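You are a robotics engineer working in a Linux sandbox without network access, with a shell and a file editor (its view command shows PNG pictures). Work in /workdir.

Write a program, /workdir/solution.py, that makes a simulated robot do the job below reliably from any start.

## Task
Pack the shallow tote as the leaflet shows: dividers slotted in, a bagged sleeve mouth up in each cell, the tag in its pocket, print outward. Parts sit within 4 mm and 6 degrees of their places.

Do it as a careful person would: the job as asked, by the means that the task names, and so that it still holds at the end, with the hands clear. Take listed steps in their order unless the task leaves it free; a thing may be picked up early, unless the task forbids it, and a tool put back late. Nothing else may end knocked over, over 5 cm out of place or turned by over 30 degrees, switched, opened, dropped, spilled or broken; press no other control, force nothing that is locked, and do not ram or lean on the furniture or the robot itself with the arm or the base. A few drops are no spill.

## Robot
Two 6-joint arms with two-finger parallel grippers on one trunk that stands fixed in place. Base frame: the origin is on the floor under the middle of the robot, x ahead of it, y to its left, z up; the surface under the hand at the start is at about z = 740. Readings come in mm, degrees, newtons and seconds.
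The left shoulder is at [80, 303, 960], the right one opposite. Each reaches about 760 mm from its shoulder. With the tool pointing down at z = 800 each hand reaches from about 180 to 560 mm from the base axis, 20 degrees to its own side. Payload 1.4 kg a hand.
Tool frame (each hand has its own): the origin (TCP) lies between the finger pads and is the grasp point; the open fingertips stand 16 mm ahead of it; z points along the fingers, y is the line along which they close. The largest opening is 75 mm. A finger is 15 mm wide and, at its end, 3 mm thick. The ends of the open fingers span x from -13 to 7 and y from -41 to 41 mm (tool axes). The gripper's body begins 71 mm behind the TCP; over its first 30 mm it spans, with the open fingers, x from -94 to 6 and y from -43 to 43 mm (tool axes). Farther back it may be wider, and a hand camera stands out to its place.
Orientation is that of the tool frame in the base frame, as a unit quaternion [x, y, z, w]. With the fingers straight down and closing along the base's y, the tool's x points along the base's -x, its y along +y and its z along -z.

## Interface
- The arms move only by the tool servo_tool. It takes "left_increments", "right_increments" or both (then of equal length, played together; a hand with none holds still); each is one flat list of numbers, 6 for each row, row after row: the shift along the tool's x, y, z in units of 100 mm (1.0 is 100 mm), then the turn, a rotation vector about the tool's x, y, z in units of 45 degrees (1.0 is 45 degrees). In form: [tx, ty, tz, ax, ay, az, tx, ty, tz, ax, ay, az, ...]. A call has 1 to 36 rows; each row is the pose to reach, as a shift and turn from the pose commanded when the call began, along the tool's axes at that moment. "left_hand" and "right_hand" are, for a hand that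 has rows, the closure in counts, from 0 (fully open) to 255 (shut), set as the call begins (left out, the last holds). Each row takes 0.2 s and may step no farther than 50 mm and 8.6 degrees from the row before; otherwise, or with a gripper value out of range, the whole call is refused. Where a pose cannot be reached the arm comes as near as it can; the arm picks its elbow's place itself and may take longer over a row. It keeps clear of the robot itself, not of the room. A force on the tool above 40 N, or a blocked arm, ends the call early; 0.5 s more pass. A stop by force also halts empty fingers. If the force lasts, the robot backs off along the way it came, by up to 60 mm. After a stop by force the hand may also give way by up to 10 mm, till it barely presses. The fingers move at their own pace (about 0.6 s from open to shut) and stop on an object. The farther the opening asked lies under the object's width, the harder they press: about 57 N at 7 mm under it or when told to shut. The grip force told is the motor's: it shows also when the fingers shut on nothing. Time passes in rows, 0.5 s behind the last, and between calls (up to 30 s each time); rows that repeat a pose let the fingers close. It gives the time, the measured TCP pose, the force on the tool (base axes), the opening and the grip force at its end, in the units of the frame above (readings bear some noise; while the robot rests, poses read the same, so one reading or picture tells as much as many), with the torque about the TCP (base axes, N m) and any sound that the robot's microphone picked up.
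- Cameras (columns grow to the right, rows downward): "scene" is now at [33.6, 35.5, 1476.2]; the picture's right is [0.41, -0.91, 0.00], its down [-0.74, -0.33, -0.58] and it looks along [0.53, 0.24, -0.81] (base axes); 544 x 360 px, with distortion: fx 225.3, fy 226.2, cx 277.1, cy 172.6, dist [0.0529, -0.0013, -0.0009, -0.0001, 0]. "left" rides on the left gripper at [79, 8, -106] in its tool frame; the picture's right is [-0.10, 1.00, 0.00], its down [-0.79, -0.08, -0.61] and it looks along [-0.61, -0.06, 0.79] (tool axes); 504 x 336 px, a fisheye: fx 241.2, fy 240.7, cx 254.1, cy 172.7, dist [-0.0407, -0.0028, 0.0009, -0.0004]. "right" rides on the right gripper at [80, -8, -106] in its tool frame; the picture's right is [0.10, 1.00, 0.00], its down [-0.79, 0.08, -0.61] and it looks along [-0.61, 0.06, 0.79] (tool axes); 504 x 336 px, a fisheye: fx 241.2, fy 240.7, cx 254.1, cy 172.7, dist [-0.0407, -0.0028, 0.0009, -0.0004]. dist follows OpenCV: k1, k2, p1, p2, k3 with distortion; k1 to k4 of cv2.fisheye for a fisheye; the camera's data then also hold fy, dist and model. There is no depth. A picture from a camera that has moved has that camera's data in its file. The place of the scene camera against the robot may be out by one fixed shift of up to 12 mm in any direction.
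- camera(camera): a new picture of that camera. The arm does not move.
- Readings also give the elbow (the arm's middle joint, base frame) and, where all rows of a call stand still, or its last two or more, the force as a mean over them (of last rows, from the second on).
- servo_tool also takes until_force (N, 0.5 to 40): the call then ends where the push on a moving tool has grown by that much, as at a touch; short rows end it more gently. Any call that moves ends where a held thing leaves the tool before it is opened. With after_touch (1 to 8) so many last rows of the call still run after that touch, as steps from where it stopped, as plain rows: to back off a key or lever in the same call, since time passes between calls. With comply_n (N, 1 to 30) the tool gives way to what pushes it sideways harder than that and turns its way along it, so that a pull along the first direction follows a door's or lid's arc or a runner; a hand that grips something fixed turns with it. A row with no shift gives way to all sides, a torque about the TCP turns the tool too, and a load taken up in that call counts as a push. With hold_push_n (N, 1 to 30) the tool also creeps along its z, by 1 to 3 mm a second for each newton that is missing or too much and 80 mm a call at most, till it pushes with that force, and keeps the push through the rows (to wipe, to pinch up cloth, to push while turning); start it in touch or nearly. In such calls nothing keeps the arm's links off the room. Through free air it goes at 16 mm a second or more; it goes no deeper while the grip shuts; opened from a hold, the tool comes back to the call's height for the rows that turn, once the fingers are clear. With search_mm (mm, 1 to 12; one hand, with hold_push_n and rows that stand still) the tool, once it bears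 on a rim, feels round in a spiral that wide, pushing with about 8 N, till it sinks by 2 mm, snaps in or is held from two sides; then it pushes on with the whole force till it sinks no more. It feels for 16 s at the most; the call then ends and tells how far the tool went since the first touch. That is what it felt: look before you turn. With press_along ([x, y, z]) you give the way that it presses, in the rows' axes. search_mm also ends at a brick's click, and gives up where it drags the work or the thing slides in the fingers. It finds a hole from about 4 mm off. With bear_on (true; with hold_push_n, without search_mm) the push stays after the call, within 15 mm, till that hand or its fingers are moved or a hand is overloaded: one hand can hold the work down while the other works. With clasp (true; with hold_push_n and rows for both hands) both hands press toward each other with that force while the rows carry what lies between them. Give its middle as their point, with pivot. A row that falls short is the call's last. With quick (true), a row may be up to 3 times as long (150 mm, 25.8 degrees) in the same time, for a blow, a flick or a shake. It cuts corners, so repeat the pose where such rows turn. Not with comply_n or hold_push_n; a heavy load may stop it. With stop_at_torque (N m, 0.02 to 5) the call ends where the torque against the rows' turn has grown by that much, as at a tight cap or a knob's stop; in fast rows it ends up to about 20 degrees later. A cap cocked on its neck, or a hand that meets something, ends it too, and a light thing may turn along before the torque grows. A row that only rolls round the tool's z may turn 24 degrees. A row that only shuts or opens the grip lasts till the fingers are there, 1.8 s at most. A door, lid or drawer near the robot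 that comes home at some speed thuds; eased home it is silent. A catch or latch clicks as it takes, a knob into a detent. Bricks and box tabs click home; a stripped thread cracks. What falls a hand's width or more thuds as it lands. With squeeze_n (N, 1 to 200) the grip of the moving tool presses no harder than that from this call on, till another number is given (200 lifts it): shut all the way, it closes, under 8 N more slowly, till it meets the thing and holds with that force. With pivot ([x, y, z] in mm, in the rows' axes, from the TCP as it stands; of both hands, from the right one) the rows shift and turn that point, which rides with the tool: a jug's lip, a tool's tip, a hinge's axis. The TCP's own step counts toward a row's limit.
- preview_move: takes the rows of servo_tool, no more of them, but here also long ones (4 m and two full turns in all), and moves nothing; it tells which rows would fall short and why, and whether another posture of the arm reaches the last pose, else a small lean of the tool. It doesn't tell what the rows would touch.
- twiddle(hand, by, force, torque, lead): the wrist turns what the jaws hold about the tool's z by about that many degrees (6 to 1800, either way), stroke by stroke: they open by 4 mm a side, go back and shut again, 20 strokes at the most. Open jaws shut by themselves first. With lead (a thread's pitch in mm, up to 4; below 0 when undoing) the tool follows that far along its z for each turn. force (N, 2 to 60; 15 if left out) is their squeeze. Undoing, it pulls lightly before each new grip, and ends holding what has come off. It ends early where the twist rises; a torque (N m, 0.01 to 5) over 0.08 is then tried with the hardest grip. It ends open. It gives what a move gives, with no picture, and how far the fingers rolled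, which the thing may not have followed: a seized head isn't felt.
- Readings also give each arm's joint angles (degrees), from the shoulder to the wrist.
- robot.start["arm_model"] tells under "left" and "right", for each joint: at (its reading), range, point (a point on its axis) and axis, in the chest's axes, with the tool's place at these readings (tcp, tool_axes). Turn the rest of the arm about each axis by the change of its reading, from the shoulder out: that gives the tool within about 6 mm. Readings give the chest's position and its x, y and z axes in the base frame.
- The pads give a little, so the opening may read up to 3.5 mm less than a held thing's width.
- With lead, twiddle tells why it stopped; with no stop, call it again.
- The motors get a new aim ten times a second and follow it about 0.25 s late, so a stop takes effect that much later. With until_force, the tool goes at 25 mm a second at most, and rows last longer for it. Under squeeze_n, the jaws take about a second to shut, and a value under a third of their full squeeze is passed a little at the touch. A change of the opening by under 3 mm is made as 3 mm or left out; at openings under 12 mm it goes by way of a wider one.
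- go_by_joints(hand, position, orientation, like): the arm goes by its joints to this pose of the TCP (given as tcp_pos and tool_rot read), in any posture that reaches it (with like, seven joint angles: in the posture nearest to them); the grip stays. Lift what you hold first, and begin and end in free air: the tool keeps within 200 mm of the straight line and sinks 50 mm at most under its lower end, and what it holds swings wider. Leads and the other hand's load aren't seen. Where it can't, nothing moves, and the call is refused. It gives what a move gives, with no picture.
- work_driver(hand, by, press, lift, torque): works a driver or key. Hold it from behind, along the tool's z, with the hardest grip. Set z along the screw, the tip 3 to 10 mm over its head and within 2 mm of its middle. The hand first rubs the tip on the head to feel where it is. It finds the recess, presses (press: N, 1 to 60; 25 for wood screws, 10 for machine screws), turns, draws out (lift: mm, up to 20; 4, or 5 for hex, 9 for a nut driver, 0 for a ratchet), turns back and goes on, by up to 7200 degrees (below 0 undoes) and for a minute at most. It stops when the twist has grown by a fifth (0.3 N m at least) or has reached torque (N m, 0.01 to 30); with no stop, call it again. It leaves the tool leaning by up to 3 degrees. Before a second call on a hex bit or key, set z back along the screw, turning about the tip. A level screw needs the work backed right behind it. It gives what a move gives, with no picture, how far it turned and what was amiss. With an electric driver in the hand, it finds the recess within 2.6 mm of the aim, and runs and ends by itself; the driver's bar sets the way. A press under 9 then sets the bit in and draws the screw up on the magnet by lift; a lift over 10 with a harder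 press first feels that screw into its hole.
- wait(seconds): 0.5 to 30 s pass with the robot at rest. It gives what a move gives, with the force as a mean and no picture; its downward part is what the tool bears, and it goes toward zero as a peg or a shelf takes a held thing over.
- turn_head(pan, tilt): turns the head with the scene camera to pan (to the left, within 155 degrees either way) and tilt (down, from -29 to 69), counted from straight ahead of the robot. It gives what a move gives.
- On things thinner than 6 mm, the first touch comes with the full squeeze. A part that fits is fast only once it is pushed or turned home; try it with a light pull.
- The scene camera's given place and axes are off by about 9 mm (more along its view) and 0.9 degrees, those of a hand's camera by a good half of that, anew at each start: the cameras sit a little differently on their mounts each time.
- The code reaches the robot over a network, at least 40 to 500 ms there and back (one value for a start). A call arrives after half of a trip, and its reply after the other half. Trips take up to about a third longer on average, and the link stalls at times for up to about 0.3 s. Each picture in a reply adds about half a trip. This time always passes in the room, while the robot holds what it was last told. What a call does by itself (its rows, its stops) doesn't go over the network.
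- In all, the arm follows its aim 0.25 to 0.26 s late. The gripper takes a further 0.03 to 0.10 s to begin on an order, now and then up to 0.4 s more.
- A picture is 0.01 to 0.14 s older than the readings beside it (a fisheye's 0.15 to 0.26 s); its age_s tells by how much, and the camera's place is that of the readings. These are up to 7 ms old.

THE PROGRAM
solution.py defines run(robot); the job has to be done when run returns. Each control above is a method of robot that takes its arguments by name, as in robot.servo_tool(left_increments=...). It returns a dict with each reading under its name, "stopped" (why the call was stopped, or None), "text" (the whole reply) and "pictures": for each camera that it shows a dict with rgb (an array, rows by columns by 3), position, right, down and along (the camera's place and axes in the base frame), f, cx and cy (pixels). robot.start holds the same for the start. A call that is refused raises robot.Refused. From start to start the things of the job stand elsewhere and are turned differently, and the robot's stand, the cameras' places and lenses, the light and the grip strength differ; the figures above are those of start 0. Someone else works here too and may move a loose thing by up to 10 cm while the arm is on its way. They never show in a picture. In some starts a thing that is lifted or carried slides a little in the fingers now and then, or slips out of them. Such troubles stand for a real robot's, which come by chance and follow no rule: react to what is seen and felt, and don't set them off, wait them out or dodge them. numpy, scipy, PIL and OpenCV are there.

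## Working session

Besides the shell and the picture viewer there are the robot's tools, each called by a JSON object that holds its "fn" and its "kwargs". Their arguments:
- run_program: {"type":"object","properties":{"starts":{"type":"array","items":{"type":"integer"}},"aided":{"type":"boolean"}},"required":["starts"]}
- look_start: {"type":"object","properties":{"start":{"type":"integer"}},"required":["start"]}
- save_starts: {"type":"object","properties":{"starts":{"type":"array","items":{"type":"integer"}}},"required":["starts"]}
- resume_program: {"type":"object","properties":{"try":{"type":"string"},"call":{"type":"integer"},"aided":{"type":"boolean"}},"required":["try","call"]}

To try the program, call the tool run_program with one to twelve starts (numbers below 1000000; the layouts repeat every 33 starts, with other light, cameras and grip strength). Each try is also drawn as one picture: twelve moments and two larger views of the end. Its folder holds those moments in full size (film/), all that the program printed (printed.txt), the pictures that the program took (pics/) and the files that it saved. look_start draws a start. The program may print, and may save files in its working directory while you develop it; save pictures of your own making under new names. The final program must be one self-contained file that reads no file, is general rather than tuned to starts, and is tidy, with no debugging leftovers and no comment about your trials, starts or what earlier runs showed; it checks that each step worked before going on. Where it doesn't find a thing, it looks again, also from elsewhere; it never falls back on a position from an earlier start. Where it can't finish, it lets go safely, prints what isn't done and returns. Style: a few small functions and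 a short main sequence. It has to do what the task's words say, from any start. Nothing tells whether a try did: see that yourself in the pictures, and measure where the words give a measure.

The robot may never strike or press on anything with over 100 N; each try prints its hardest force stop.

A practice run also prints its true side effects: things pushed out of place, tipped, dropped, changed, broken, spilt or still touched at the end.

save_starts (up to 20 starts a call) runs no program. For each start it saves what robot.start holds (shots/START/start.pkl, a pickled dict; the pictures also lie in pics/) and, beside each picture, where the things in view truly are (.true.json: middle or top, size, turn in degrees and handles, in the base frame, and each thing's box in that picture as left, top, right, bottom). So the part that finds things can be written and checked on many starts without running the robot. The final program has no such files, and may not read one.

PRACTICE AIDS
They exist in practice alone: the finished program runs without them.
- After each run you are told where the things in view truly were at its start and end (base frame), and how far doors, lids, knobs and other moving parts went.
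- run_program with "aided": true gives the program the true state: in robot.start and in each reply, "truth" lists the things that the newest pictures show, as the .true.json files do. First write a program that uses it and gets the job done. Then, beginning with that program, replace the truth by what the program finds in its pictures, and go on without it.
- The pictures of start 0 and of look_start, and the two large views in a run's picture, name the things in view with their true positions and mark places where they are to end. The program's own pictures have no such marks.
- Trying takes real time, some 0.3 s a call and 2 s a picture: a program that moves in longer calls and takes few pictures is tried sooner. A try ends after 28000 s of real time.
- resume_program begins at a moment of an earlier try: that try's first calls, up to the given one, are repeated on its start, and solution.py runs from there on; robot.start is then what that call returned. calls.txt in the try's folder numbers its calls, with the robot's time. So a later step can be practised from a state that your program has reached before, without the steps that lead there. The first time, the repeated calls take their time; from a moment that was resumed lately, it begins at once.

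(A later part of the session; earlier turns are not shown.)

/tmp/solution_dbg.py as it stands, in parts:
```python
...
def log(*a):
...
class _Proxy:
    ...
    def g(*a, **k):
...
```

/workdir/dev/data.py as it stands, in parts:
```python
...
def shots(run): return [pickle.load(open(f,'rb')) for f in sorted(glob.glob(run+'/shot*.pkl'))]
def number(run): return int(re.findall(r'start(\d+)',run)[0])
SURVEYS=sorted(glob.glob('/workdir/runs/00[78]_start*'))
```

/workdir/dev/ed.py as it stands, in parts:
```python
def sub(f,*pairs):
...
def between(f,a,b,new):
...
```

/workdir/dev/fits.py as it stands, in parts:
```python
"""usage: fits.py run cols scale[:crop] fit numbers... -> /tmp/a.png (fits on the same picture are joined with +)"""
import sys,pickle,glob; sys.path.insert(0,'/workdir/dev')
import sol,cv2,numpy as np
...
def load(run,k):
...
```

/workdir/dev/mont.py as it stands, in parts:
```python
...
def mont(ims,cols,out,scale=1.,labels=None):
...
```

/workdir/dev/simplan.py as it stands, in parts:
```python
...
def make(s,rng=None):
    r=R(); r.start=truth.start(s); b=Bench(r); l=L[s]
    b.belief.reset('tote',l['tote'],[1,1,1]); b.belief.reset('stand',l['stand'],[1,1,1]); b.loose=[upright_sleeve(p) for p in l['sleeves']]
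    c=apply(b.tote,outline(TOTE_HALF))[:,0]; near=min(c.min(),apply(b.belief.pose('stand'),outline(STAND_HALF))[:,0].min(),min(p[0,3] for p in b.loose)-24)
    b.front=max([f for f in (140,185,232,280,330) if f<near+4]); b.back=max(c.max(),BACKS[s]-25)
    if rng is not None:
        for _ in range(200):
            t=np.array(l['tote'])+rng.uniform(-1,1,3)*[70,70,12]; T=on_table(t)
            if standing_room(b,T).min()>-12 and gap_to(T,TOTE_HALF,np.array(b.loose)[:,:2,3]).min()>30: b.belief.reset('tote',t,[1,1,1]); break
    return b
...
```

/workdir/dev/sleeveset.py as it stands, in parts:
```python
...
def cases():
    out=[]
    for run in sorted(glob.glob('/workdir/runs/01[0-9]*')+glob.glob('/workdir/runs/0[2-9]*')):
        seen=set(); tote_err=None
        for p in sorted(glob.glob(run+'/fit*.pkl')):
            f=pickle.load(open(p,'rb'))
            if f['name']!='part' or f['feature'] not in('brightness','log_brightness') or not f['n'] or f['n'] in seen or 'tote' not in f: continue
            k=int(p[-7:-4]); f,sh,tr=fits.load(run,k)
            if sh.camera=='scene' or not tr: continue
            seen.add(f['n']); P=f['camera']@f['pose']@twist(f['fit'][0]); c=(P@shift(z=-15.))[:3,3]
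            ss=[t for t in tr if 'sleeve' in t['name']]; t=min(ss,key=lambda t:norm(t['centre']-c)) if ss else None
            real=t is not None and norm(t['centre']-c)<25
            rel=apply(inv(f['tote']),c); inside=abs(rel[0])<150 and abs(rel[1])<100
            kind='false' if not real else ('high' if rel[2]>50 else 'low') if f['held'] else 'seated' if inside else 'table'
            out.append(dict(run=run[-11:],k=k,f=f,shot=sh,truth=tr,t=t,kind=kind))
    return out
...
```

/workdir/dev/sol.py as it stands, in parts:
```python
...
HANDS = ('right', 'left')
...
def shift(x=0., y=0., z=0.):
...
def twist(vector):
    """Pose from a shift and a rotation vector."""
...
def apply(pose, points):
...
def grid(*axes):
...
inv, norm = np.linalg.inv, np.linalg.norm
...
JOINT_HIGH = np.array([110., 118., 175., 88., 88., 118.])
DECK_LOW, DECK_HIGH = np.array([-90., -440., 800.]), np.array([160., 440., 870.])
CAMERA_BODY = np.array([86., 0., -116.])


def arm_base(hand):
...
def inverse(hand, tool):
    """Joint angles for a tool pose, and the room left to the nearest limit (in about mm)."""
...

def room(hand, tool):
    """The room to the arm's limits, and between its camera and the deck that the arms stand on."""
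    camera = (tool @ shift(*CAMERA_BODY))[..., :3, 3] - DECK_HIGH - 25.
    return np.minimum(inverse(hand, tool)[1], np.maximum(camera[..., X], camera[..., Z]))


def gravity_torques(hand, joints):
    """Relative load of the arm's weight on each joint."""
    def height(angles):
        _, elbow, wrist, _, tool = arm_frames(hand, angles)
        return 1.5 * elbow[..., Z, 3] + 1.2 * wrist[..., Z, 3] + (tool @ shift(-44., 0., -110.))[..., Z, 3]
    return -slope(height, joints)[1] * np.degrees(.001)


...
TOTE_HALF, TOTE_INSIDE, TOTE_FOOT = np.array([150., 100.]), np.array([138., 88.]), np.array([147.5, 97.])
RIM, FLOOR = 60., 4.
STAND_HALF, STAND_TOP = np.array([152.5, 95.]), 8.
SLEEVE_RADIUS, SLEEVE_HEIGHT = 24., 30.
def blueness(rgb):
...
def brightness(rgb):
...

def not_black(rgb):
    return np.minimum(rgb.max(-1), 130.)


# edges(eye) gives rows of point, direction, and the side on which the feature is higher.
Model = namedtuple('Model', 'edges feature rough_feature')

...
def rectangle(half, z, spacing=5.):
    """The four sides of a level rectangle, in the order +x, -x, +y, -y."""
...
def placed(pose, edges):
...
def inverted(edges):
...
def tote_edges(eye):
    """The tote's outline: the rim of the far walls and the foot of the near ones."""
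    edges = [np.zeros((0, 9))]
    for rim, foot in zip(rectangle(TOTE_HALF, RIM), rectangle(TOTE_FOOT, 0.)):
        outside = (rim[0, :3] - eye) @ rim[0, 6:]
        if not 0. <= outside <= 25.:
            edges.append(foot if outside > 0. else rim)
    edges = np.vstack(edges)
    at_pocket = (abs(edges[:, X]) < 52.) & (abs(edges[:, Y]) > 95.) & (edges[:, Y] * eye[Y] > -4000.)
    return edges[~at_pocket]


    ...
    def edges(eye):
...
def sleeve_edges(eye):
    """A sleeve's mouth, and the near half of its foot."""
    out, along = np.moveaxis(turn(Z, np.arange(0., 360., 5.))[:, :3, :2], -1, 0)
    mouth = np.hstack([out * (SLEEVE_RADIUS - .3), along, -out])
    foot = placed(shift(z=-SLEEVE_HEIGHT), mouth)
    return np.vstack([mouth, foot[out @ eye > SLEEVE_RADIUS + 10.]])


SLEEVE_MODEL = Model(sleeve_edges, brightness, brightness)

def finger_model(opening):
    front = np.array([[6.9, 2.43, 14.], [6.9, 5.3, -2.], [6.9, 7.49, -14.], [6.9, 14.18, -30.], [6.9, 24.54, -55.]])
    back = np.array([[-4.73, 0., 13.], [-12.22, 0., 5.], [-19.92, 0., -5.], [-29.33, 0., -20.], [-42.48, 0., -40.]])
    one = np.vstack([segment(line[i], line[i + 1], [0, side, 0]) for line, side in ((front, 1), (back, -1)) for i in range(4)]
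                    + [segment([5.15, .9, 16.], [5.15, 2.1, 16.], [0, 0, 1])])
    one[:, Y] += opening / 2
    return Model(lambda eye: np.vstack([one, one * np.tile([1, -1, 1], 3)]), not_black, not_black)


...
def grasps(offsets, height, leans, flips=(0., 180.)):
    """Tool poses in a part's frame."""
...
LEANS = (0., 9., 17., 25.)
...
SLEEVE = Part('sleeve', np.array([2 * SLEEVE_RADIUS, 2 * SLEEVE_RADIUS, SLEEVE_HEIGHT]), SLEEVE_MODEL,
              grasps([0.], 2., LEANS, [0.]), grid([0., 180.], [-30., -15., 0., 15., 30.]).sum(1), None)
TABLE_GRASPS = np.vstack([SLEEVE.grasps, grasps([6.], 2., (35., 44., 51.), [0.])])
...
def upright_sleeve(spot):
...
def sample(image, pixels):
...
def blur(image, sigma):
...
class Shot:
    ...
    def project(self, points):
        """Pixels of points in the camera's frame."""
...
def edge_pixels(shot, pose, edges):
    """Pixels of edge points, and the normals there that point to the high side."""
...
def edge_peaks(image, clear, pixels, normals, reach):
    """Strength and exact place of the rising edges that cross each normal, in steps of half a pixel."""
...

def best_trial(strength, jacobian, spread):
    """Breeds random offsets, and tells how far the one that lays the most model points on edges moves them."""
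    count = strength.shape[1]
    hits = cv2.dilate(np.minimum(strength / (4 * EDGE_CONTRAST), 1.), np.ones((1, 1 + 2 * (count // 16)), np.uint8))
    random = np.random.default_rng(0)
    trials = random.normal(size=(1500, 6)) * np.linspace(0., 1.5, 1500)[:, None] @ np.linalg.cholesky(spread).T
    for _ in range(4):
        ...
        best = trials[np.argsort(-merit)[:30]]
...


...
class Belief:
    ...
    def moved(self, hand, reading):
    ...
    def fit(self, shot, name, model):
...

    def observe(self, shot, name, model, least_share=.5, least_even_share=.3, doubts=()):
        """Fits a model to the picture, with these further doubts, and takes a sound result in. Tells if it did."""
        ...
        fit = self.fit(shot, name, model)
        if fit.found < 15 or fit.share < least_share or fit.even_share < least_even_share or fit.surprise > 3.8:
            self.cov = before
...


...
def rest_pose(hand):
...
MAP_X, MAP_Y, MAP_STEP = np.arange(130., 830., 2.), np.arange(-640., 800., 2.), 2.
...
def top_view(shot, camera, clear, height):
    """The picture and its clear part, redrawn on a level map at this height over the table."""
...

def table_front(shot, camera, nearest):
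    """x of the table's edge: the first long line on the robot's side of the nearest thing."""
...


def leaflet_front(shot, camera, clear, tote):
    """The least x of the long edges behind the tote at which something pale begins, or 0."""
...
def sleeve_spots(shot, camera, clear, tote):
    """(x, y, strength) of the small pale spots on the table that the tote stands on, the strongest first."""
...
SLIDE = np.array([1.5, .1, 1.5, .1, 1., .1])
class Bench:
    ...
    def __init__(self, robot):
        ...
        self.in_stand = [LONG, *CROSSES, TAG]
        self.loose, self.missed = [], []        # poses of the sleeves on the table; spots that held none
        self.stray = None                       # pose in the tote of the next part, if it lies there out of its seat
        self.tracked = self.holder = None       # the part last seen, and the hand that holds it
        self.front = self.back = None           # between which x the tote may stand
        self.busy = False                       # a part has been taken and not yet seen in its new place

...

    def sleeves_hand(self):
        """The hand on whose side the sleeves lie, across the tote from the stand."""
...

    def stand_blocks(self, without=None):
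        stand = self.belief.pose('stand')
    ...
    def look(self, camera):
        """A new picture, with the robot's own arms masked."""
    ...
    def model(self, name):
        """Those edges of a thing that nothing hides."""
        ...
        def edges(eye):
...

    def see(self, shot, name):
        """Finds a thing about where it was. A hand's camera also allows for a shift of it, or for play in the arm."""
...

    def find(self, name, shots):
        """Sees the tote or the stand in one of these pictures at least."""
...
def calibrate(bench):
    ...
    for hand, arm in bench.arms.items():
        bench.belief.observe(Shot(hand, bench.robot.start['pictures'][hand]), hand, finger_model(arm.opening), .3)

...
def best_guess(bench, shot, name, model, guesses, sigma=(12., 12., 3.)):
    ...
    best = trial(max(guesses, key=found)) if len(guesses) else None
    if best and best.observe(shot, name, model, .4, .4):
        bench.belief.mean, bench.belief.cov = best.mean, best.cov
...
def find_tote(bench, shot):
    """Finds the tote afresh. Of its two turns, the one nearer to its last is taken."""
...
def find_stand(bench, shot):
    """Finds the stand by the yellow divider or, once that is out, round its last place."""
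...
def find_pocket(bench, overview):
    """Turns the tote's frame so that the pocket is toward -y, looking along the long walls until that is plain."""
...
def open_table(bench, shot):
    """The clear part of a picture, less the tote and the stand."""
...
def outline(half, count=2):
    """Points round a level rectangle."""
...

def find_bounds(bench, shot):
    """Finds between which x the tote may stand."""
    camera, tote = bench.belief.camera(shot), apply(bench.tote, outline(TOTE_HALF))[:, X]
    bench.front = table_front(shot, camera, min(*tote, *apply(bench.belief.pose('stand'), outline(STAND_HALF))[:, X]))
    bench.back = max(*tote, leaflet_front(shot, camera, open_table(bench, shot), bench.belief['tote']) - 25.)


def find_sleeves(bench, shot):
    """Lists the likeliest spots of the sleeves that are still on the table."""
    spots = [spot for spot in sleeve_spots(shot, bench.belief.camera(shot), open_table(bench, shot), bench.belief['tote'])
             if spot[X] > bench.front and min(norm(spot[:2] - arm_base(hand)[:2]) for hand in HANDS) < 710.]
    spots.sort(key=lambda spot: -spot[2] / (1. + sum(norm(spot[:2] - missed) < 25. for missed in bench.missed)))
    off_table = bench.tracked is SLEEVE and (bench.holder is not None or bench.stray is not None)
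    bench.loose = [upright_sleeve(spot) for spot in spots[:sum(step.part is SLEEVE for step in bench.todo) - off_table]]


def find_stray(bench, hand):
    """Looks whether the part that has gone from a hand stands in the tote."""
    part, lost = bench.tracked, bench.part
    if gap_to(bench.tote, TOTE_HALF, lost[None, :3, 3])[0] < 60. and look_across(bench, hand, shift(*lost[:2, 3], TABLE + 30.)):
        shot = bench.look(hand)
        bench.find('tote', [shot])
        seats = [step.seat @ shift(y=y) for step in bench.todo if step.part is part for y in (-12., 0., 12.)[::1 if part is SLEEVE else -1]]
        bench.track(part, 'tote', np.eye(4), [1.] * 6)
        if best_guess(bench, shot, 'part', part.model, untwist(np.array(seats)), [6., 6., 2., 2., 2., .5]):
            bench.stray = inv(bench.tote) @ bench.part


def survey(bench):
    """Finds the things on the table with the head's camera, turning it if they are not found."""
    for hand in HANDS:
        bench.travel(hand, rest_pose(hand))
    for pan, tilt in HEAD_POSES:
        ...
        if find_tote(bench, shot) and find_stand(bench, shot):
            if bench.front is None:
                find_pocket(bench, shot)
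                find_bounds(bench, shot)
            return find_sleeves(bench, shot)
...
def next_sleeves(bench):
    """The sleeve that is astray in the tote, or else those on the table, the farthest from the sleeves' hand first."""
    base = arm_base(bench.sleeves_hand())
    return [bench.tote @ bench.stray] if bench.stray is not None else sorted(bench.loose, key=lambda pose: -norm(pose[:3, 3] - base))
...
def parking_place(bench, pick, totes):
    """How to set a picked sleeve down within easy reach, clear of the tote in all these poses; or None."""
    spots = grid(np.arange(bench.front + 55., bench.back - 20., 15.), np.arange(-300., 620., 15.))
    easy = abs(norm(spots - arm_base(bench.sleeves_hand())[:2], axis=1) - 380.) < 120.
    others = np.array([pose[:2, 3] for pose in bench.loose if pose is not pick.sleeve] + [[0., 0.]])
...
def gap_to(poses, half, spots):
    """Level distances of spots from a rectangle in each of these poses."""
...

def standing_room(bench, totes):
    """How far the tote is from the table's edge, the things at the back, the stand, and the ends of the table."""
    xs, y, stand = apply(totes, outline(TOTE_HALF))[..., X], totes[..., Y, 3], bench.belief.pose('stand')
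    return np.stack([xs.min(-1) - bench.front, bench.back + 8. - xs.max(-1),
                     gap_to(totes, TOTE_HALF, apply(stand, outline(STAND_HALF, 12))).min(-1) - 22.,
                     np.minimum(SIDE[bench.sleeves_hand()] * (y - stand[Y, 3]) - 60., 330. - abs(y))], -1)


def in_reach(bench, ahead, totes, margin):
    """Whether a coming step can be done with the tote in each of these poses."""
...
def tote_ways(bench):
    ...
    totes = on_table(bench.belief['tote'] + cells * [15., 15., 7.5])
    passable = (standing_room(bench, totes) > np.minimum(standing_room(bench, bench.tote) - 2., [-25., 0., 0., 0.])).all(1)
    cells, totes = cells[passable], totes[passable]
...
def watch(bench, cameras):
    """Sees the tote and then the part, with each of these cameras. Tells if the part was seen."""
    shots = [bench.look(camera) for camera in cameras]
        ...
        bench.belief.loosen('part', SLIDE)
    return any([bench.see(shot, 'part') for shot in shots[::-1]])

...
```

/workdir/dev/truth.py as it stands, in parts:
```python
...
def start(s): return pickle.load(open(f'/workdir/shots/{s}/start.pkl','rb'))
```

```bash
cd /workdir; cat > /tmp/t.py <<'E'
import sys,pickle,glob; sys.path.insert(0,'/workdir/dev')
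from sol import *
import fits
from mont import mont
np.set_printoptions(precision=2,suppress=True,linewidth=200)
res={}; prof={}
for run in sorted(glob.glob('/workdir/runs/01[056]*')):
    seen=set()
    for p in sorted(glob.glob(run+'/fit*.pkl')):
        f=pickle.load(open(p,'rb'))
        if f['name']!='tote' or not f['ok'] or f['n'] in seen or 'done' not in f: continue
        f,sh,_=fits.load(run,int(p[-7:-4])); seen.add(f['n'])
        if sh.camera=='scene' or len(f['edges'])<50: continue
        pose=f['pose']@twist(f['fit'][0]); eye=inv(pose)[:3,3]; im=blur(blueness(sh.rgb),.6)
        for name,half,sg in (('inner',TOTE_INSIDE,-1),('outer',TOTE_HALF,1)):
            for i,e in enumerate(rectangle(half,RIM)):
                outside=(e[0,:3]-eye)@e[0,6:]
                if name=='outer' and outside<25: continue
                e=e*np.repeat([1,1,sg],3); px,n=edge_pixels(sh,pose,e); ok=sample(sh.clear,px)>.99
                if ok.sum()<10: continue
                scale=((sh.project(apply(pose,e[:,:3]+e[:,6:]))-px)*n).sum(1)
                st,pl=edge_peaks(im,sh.clear,px[ok],n[ok],3); g=st.max(1)>0; d=pl[np.arange(ok.sum()),st.argmax(1)]/scale[ok]
                key=(name,'xy'[i//2],'near' if outside>0 else 'far')
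                if np.median(scale[ok])>.7: res.setdefault(key,[]).append([g.mean(),np.median(d[g]) if g.sum()>5 else np.nan,np.median(st.max(1))])
for k in sorted(res):
    r=np.array(res[k]); print(k,len(r),'share p10,50',np.percentile(r[:,0],[10,50]),'offset mm p10,50,90',np.nanpercentile(r[:,1],[10,50,90]),'strength',np.percentile(r[:,2],[10,50]))
ims=[]
for run,k in (('016_start2',157),('016_start0',132),('016_start9',18),('016_start0',160)):
    f,sh,_=fits.load(fits.find(run),k); ims.append(cv2.cvtColor(np.clip(blueness(sh.rgb)*1.2+20,0,255).astype(np.uint8),8))
mont(ims,2,'/tmp/a.png',1.4)
E
python /tmp/t.py
```

```text
('inner', 'x', 'far') 201 share p10,50 [0.61 1.  ] offset mm p10,50,90 [-0.11  0.13  0.38] strength [12.41 22.13]
('inner', 'x', 'near') 167 share p10,50 [0.15 0.97] offset mm p10,50,90 [-1.16  0.09  2.47] strength [ 0.   29.87]
('inner', 'y', 'far') 526 share p10,50 [0.33 1.  ] offset mm p10,50,90 [-0.12  0.2   0.41] strength [ 0.  19.1]
('inner', 'y', 'near') 214 share p10,50 [0.42 0.98] offset mm p10,50,90 [-0.71  0.14  1.36] strength [ 0.   30.05]
('outer', 'x', 'near') 117 share p10,50 [0.   0.78] offset mm p10,50,90 [-1.92 -0.19  0.92] strength [ 0.   29.07]
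('outer', 'y', 'near') 131 share p10,50 [0.09 0.95] offset mm p10,50,90 [-1.71 -0.6   0.6 ] strength [ 0.   21.34]
```

View /tmp/a.png

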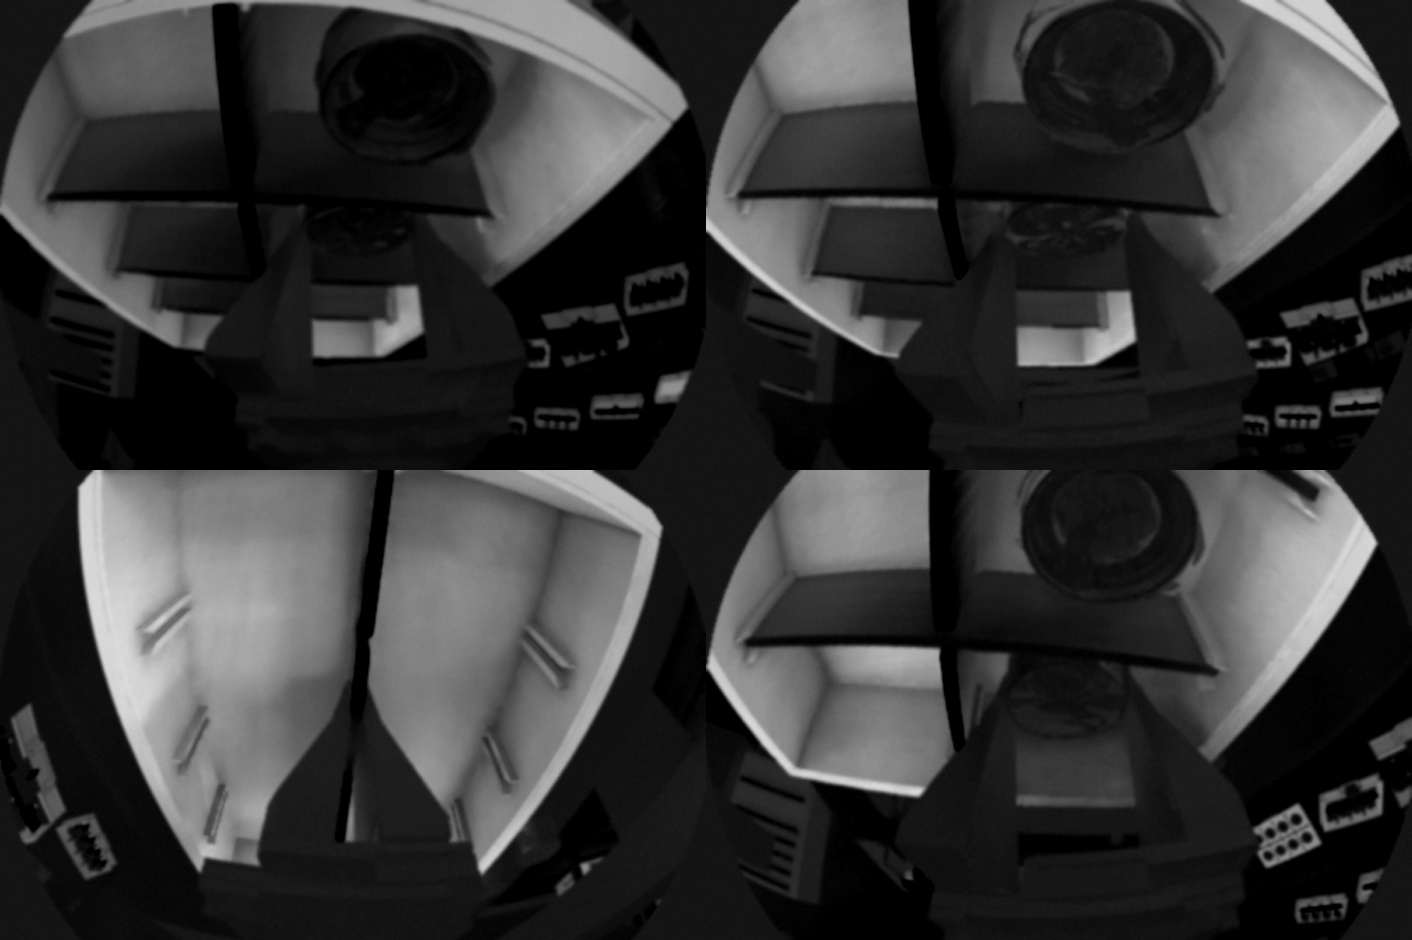

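```bash
cd /workdir; cp -r src /tmp/src_v2; python - <<'E'
import sys; sys.path.insert(0,'/workdir/dev')
from ed import *
# deck
sub('a_geo.py','''DECK_LOW, DECK_HIGH = np.array([-90., -440., 800.]), np.array([160., 440., 870.])
CAMERA_BODY = np.array([86., 0., -116.])
''','''DECK_LOW, DECK_HIGH = np.array([-90., -440., 800.]), np.array([160., 440., 870.])
GRIPPER_CORNERS = np.array([[-94., 69., -63.], [-94., -69., -63.], [7., 64., -60.], [7., -64., -60.], [86., 0., -116.]])
CORNER_RADII = np.array([0., 0., 0., 0., 20.])
''')
between('a_geo.py','def room(','def gravity_torques','''def room(hand, tool):
    """The room to the arm's limits, and between its gripper and the deck that the arms stand on."""
    deck = (abs(apply(tool, GRIPPER_CORNERS) * [1., 1., 1.]) - DECK_HIGH).max(-1) - CORNER_RADII
    return np.minimum(inverse(hand, tool)[1], deck.min(-1))


''')
sub('a_geo.py','abs(apply(tool, GRIPPER_CORNERS) * [1., 1., 1.])','abs(apply(tool, GRIPPER_CORNERS))')
# models
sub('b_models.py',"Model = namedtuple('Model', 'edges feature rough_feature')","Model = namedtuple('Model', 'edges feature rough_feature least_share', defaults=[.5])",
'''    """The tote's outline: the rim of the far walls and the foot of the near ones."""''','''    """The inner edge of the tote's rim, and its outline: the rim of the far walls and the foot of the near ones."""''',
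'''    return edges[~at_pocket]''','''    return np.vstack([edges[~at_pocket], inverted(np.vstack(rectangle(TOTE_INSIDE, RIM, 7.)))])''',
'''    """A sleeve's mouth, and the near half of its foot."""''','''    """Both edges of the bright ring at a sleeve's mouth, and the near half of its foot."""''',
'''    foot = placed(shift(z=-SLEEVE_HEIGHT), mouth)
    return np.vstack([mouth, foot[out @ eye > SLEEVE_RADIUS + 10.]])''','''    bore = np.hstack([out * (SLEEVE_RADIUS - 2.3), along, out])
    foot = placed(shift(z=-SLEEVE_HEIGHT), mouth)
    return np.vstack([mouth, bore, foot[out @ eye > SLEEVE_RADIUS + 10.]])''',
'Model(sleeve_edges, brightness, brightness)','Model(sleeve_edges, sheen, sheen, .33)',
'''def not_black''','''def sheen(rgb):
    return 2.2 * brightness(rgb)


def not_black''','not_black, not_black)','not_black, not_black, .3)',
"grasps([0.], 2., LEANS, [0.]), grid","grasps([0.], 2., (-17., *LEANS), [0.]), grid")
sub('c_vision.py','''    def observe(self, shot, name, model, least_share=.5, least_even_share=.3, doubts=()):''','''    def observe(self, shot, name, model, evenness=.6, doubts=()):''',
'fit.share < least_share or fit.even_share < least_even_share or','fit.share < model.least_share or fit.even_share < evenness * model.least_share or')
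sub('g_survey.py','finger_model(arm.opening), .3)','finger_model(arm.opening))','best.observe(shot, name, model, .4, .4)','best.observe(shot, name, model._replace(least_share=.8 * model.least_share), 1.)')
between('f_bench.py','    def see(','    def find(','''    def see(self, shot, name, lenient=True):
        """Finds a thing about where it was. A hand's camera may also allow for a shift of it, or for play in the arm."""
        if name != 'part':
            doubts = [(name, [8., 8., 3.]), ((shot.camera, 'play'), [.6] * 6)]
        else:
            doubts = [(name, 5. * SLIDE if self.holder else [10., 10., 1., 1., 1., 0.])]
        observe = partial(self.belief.observe, shot, name, self.model(name))
        return (observe() or lenient and shot.camera in HANDS and observe(doubts=doubts)
                or name == 'part' and observe(evenness=0.))

''')
sub('i_job.py','''    """Sees the tote and then the part, with each of these cameras. Tells if the part was seen."""''','''    """Sees the tote and then the part with each of these cameras, of which the last has the best view. Tells if it did."""''',
"bench.see(shot, 'part') for shot in shots[::-1]","bench.see(shot, 'part', shot is shots[-1]) for shot in shots[::-1]")
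# table edges
between('e_find.py','def table_front','def leaflet_front','''def table_edge(shot, camera, axis, side, inner, span, unseen):
    """Where the first long line crosses an axis, going to one side from an inner point."""
    tones = blur(np.log(top_view(shot, camera, shot.clear, 0.)[0] + 20.), 1.)
    steps = np.moveaxis(norm(np.gradient(tones, axis=axis), axis=-1), axis, 0)
    along, across = (MAP_X, MAP_Y) if axis == X else (MAP_Y, MAP_X)
    columns = np.flatnonzero((across > span[0]) & (across < span[1]))
    rows = np.arange(len(along))[:, None, None] + np.linspace(-.06, .06, 13)[:, None] * (columns - columns.mean())
    line = np.percentile(steps[np.clip(rows.round().astype(int), 0, len(along) - 1), columns], 30, axis=-1).max(1)
    outward = side * (along - inner)
    strong = (line > max(.012, 4 * np.median(line))) & (outward > -5.)
    return along[(line * (abs(outward - outward[strong].min() - 8.) < 12.)).argmax()] if strong.any() else unseen


''')
between('g_survey.py','def find_bounds','def find_stray','''def find_bounds(bench, shot):
    """Finds the corners of the free part of the table."""
    edge = partial(table_edge, shot, bench.belief.camera(shot))
    tote = apply(bench.tote, outline(TOTE_HALF))
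    things = np.vstack([tote, apply(bench.belief.pose('stand'), outline(STAND_HALF))])
    low, high = things.min(0), things.max(0)
    front = edge(X, -1., low[X], (-350., 450.), low[X])
    back = max(*tote[:, X], leaflet_front(shot, bench.belief.camera(shot), open_table(bench, shot), bench.belief['tote']) - 25.)
    depth = front + 30., front + 400.
    right, left = edge(Y, -1., low[Y] - 25., depth, low[Y] - 450.), edge(Y, 1., high[Y] + 25., depth, high[Y] + 450.)
    bench.bounds = np.array([[front, right], [back, left]])


def find_sleeves(bench, shot):
    """Lists the likeliest spots of the sleeves that are still on the table."""
    def likelihood(spot):
        near_known = any(norm(spot[:2] - pose[:2, 3]) < 130. for pose in bench.loose + [bench.part])
        return spot[2] * (1. + 2. * near_known) / (1. + sum(norm(spot[:2] - missed) < 25. for missed in bench.missed))

    def standing(spot):
        return next((pose for pose in bench.hemmed_in[::-1] if norm(spot[:2] - pose[:2, 3]) < 25.), upright_sleeve(spot))

    (front, right), (_, left) = bench.bounds
    spots = [spot for spot in sleeve_spots(shot, bench.belief.camera(shot), open_table(bench, shot), bench.belief['tote'])
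             if spot[X] > front and right + 10. < spot[Y] < left - 10.
             and min(norm(spot[:2] - arm_base(hand)[:2]) for hand in HANDS) < 710.]
    off_table = bench.tracked is SLEEVE and (bench.holder is not None or bench.stray is not None)
    count = sum(step.part is SLEEVE for step in bench.todo) - off_table
    bench.loose = [standing(spot) for spot in sorted(spots, key=likelihood, reverse=True)[:count]]


''')
sub('g_survey.py','if bench.front is None:','if bench.bounds is None:')
sub('f_bench.py','''        self.loose, self.missed = [], []        # poses of the sleeves on the table; spots that held none
''','''        self.loose = []                         # poses of the sleeves on the table
        self.missed, self.hemmed_in = [], []    # spots that held no sleeve; poses of sleeves with no room round them
''','''        self.front = self.back = None           # between which x the tote may stand
''','''        self.bounds = None                      # the low and the high corner of the free part of the table
''')
sub('h_plan.py','''    spots = grid(np.arange(bench.front + 55., bench.back - 20., 15.), np.arange(-300., 620., 15.))
''','''    spots = grid(*map(np.arange, bench.bounds[0] + 55., bench.bounds[1] - [20., 55.], (15., 15.)))
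''')
between('h_plan.py','def standing_room','def in_reach','''def standing_room(bench, totes):
    """How far the tote is from the table's front and right edge, from its back and left edge, and from the stand."""
    corners = apply(totes, outline(TOTE_HALF))[..., :2]
    stand = gap_to(totes, TOTE_HALF, apply(bench.belief.pose('stand'), outline(STAND_HALF, 12))).min(-1, keepdims=True)
    return np.concatenate([corners.min(-2) - bench.bounds[0], bench.bounds[1] + [8., 0.] - corners.max(-2), stand - 22.], -1)


''')
sub('h_plan.py','[-25., 0., 0., 0.]','[-25., 0., 0., 0., 0.]')
sub('f_bench.py','''        self.busy = False                       #''','''        self.sleeves_hand = None                # the hand on whose side the sleeves lie, across the tote from the stand
        self.busy = False                       #''')
between('f_bench.py','    def sleeves_hand','    def stand_blocks','')
sub('h_plan.py','bench.sleeves_hand()','bench.sleeves_hand')
sub('g_survey.py','''                find_pocket(bench, shot)
''','''                bench.sleeves_hand = 'left' if bench.belief['stand'][Y] < bench.belief['tote'][Y] else 'right'
                find_pocket(bench, shot)
''')
sub('/workdir/dev/simplan.py',"b.front=max([f for f in (140,185,232,280,330) if f<near+4]); b.back=max(c.max(),BACKS[s]-25)",
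 "b.sleeves_hand='left' if l['stand'][1]<l['tote'][1] else 'right'; ys=[p[1,3] for p in b.loose]+list(apply(b.belief.pose('stand'),outline(STAND_HALF))[:,1]); mid=(min(ys)+max(ys))/2\n    b.bounds=np.array([[max([f for f in (140,185,232,280,330) if f<near+4]),mid-560],[max(c.max(),BACKS[s]-25),mid+560]])")
E
python dev/build.py -; python dev/t_tote.py 200; cat > /tmp/t.py <<'E'
import sys; sys.path.insert(0,'/workdir/dev')
from sol import *
from data import *
import simplan,truth
np.set_printoptions(precision=0,suppress=True,linewidth=200)
cs=[(number(r),[s for s in shots(r) if s[0]=='scene'][0][1]) for r in SURVEYS]+[(s,None) for s in range(33)]
for s,pic in cs:
    b=simplan.make(s); old=b.bounds
    class R:
        def camera(self,camera): return dict(pictures=dict(scene=pic or truth.start(s)['pictures']['scene']))
    if pic:
        for h in HANDS: b.belief.moved(h,rest_pose(h))
    b.robot=R(); sh=b.look('scene'); ok=find_tote(b,sh); ok2=find_stand(b,sh); find_bounds(b,sh); true=np.array(b.loose)[:,:2,3]; b.loose=[]; find_sleeves(b,sh)
    got=np.array(b.loose)[:,:2,3]; d=norm(true[:,None]-got,axis=-1).min(1)
    print(s,'S' if pic else '-',int(ok),int(ok2),b.bounds.ravel(),'w',b.bounds[1,1]-b.bounds[0,1],'front',old[0,0],'sleeve y',true[:,1].min(),true[:,1].max(),'missed',(d>35).sum(),end=' | ' if s%2 else '\n')
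E
python /tmp/t.py
```

```text
773
{'rejected0': 9, 'rejected1': 23, 'right0': 286, 'right1': 272, 'wrong0': 25, 'wrong1': 25} 30s
0 S 1 1 [ 288. -502.  733.  696.] w 1198.0 front 280.0 sleeve y 224.0 586.0 missed 0
12 S 1 1 [ 232. -464.  641.  746.] w 1210.0 front 232.0 sleeve y 306.0 661.0 missed 0
14 S 1 1 [ 268. -600.  673.  606.] w 1206.0 front 330.0 sleeve y -47.0 461.0 missed 0
19 S 1 1 [ 168. -504.  579.  696.] w 1200.0 front 185.0 sleeve y 129.0 600.0 missed 0 | 2 S 1 1 [ 346. -552.  751.  646.] w 1198.0 front 330.0 sleeve y 246.0 533.0 missed 0
22 S 1 1 [ 270. -518.  681.  678.] w 1196.0 front 232.0 sleeve y 166.0 528.0 missed 0
23 S 1 1 [ 182. -516.  587.  268.] w 784.0 front 185.0 sleeve y 307.0 636.0 missed 8 | 27 S 1 1 [ 288. -548.  659.  650.] w 1198.0 front 280.0 sleeve y 277.0 588.0 missed 0 | 32 S 1 1 [ 336. -542.  733.  662.] w 1204.0 front 330.0 sleeve y 181.0 554.0 missed 0
4 S 1 1 [ 172. -472.  581.  736.] w 1208.0 front 185.0 sleeve y 120.0 579.0 missed 0
8 S 1 1 [ 184. -508.  589.  690.] w 1198.0 front 185.0 sleeve y 60.0 605.0 missed 0
0 - 1 1 [ 288. -504.  735.  460.] w 964.0 front 280.0 sleeve y 224.0 586.0 missed 5
1 - 1 0 [ 176. -558.  599.  650.] w 1208.0 front 232.0 sleeve y 78.0 534.0 missed 3 | 2 - 1 1 [ 338. -554.  751.  646.] w 1200.0 front 330.0 sleeve y 246.0 533.0 missed 0
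3 - 1 1 [ 234. -482.  649.  726.] w 1208.1830340866618 front 232.0 sleeve y 71.0 672.0 missed 5 | 4 - 0 0 [ 174. -741.  575.  744.] w 1484.8898650876777 front 185.0 sleeve y 120.0 579.0 missed 2
5 - 1 1 [ 290. -618.  672.  508.] w 1126.43422811362 front 280.0 sleeve y 154.0 506.0 missed 6 | 6 - 1 0 [ 188. -444.  530.  756.] w 1200.0 front 140.0 sleeve y 99.0 592.0 missed 2
7 - 1 1 [ 240. -953.  647.  542.] w 1494.9926538450234 front 232.0 sleeve y 82.0 356.0 missed 4 | 8 - 0 0 [ 184. -775.  589.  674.] w 1448.8701919420369 front 185.0 sleeve y 60.0 605.0 missed 0
9 - 1 1 [ 180. -935.  591.  512.] w 1446.9937926606729 front 185.0 sleeve y 15.0 437.0 missed 1 | 10 - 1 1 [ 264. -536.  719.  312.] w 848.0 front 280.0 sleeve y 92.0 523.0 missed 5
11 - 1 1 [ 226. -434.  633.  350.] w 784.0 front 232.0 sleeve y 149.0 583.0 missed 5 | 12 - 1 1 [ 240. -462.  642.  656.] w 1117.8172635090743 front 232.0 sleeve y 306.0 661.0 missed 2
13 - 1 0 [ 278. -867.  693.  606.] w 1472.647023021543 front 280.0 sleeve y 193.0 373.0 missed 5 | 14 - 1 1 [ 268. -594.  669.  606.] w 1200.0 front 330.0 sleeve y -47.0 461.0 missed 0
15 - 1 1 [ 190. -596.  587.  614.] w 1210.0 front 185.0 sleeve y 171.0 535.0 missed 3 | 16 - 1 1 [ 290. -576.  719.  620.] w 1196.0 front 280.0 sleeve y 175.0 459.0 missed 2
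17 - 1 1 [ 226. -536.  631.  244.] w 780.0 front 232.0 sleeve y 78.0 568.0 missed 6 | 18 - 1 1 [ 246. -600.  665.  610.] w 1210.0 front 232.0 sleeve y 114.0 493.0 missed 0
19 - 1 1 [ 172. -514.  581.  396.] w 910.0 front 185.0 sleeve y 129.0 600.0 missed 4 | 20 - 1 1 [ 298. -636.  703.  284.] w 920.0 front 280.0 sleeve y 124.0 425.0 missed 4
21 - 0 0 [ 238. -863.  671.  653.] w 1515.8342396479036 front 232.0 sleeve y 137.0 516.0 missed 5 | 22 - 1 1 [ 268. -518.  681.  510.] w 1028.0 front 232.0 sleeve y 166.0 528.0 missed 2
23 - 1 1 [ 186. -536.  589.  266.] w 802.0 front 185.0 sleeve y 307.0 636.0 missed 8 | 24 - 1 1 [ 192. -948.  629.  558.] w 1505.7681838370904 front 185.0 sleeve y -99.0 419.0 missed 3
25 - 1 1 [ 242. -476.  641.  722.] w 1198.0 front 232.0 sleeve y 237.0 623.0 missed 0 | 26 - 1 0 [ 256. -566.  677.  585.] w 1150.9102377176057 front 232.0 sleeve y 200.0 496.0 missed 5
27 - 1 1 [ 294. -552.  659.  654.] w 1206.0 front 280.0 sleeve y 277.0 588.0 missed 3 | 28 - 1 0 [ 242. -893.  681.  614.] w 1507.0380836303666 front 232.0 sleeve y 60.0 471.0 missed 1
29 - 1 1 [ 264. -604.  650.  604.] w 1208.0 front 280.0 sleeve y 179.0 491.0 missed 3 | 30 - 1 1 [ 230. -462.  665.  748.] w 1210.0 front 232.0 sleeve y 393.0 638.0 missed 3
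31 - 1 0 [ 178. -731.  611.  741.] w 1472.1606099886512 front 185.0 sleeve y 397.0 670.0 missed 2 | 32 - 1 0 [ 342. -853.  737.  684.] w 1536.9297470877336 front 330.0 sleeve y 181.0 554.0 missed 1
```

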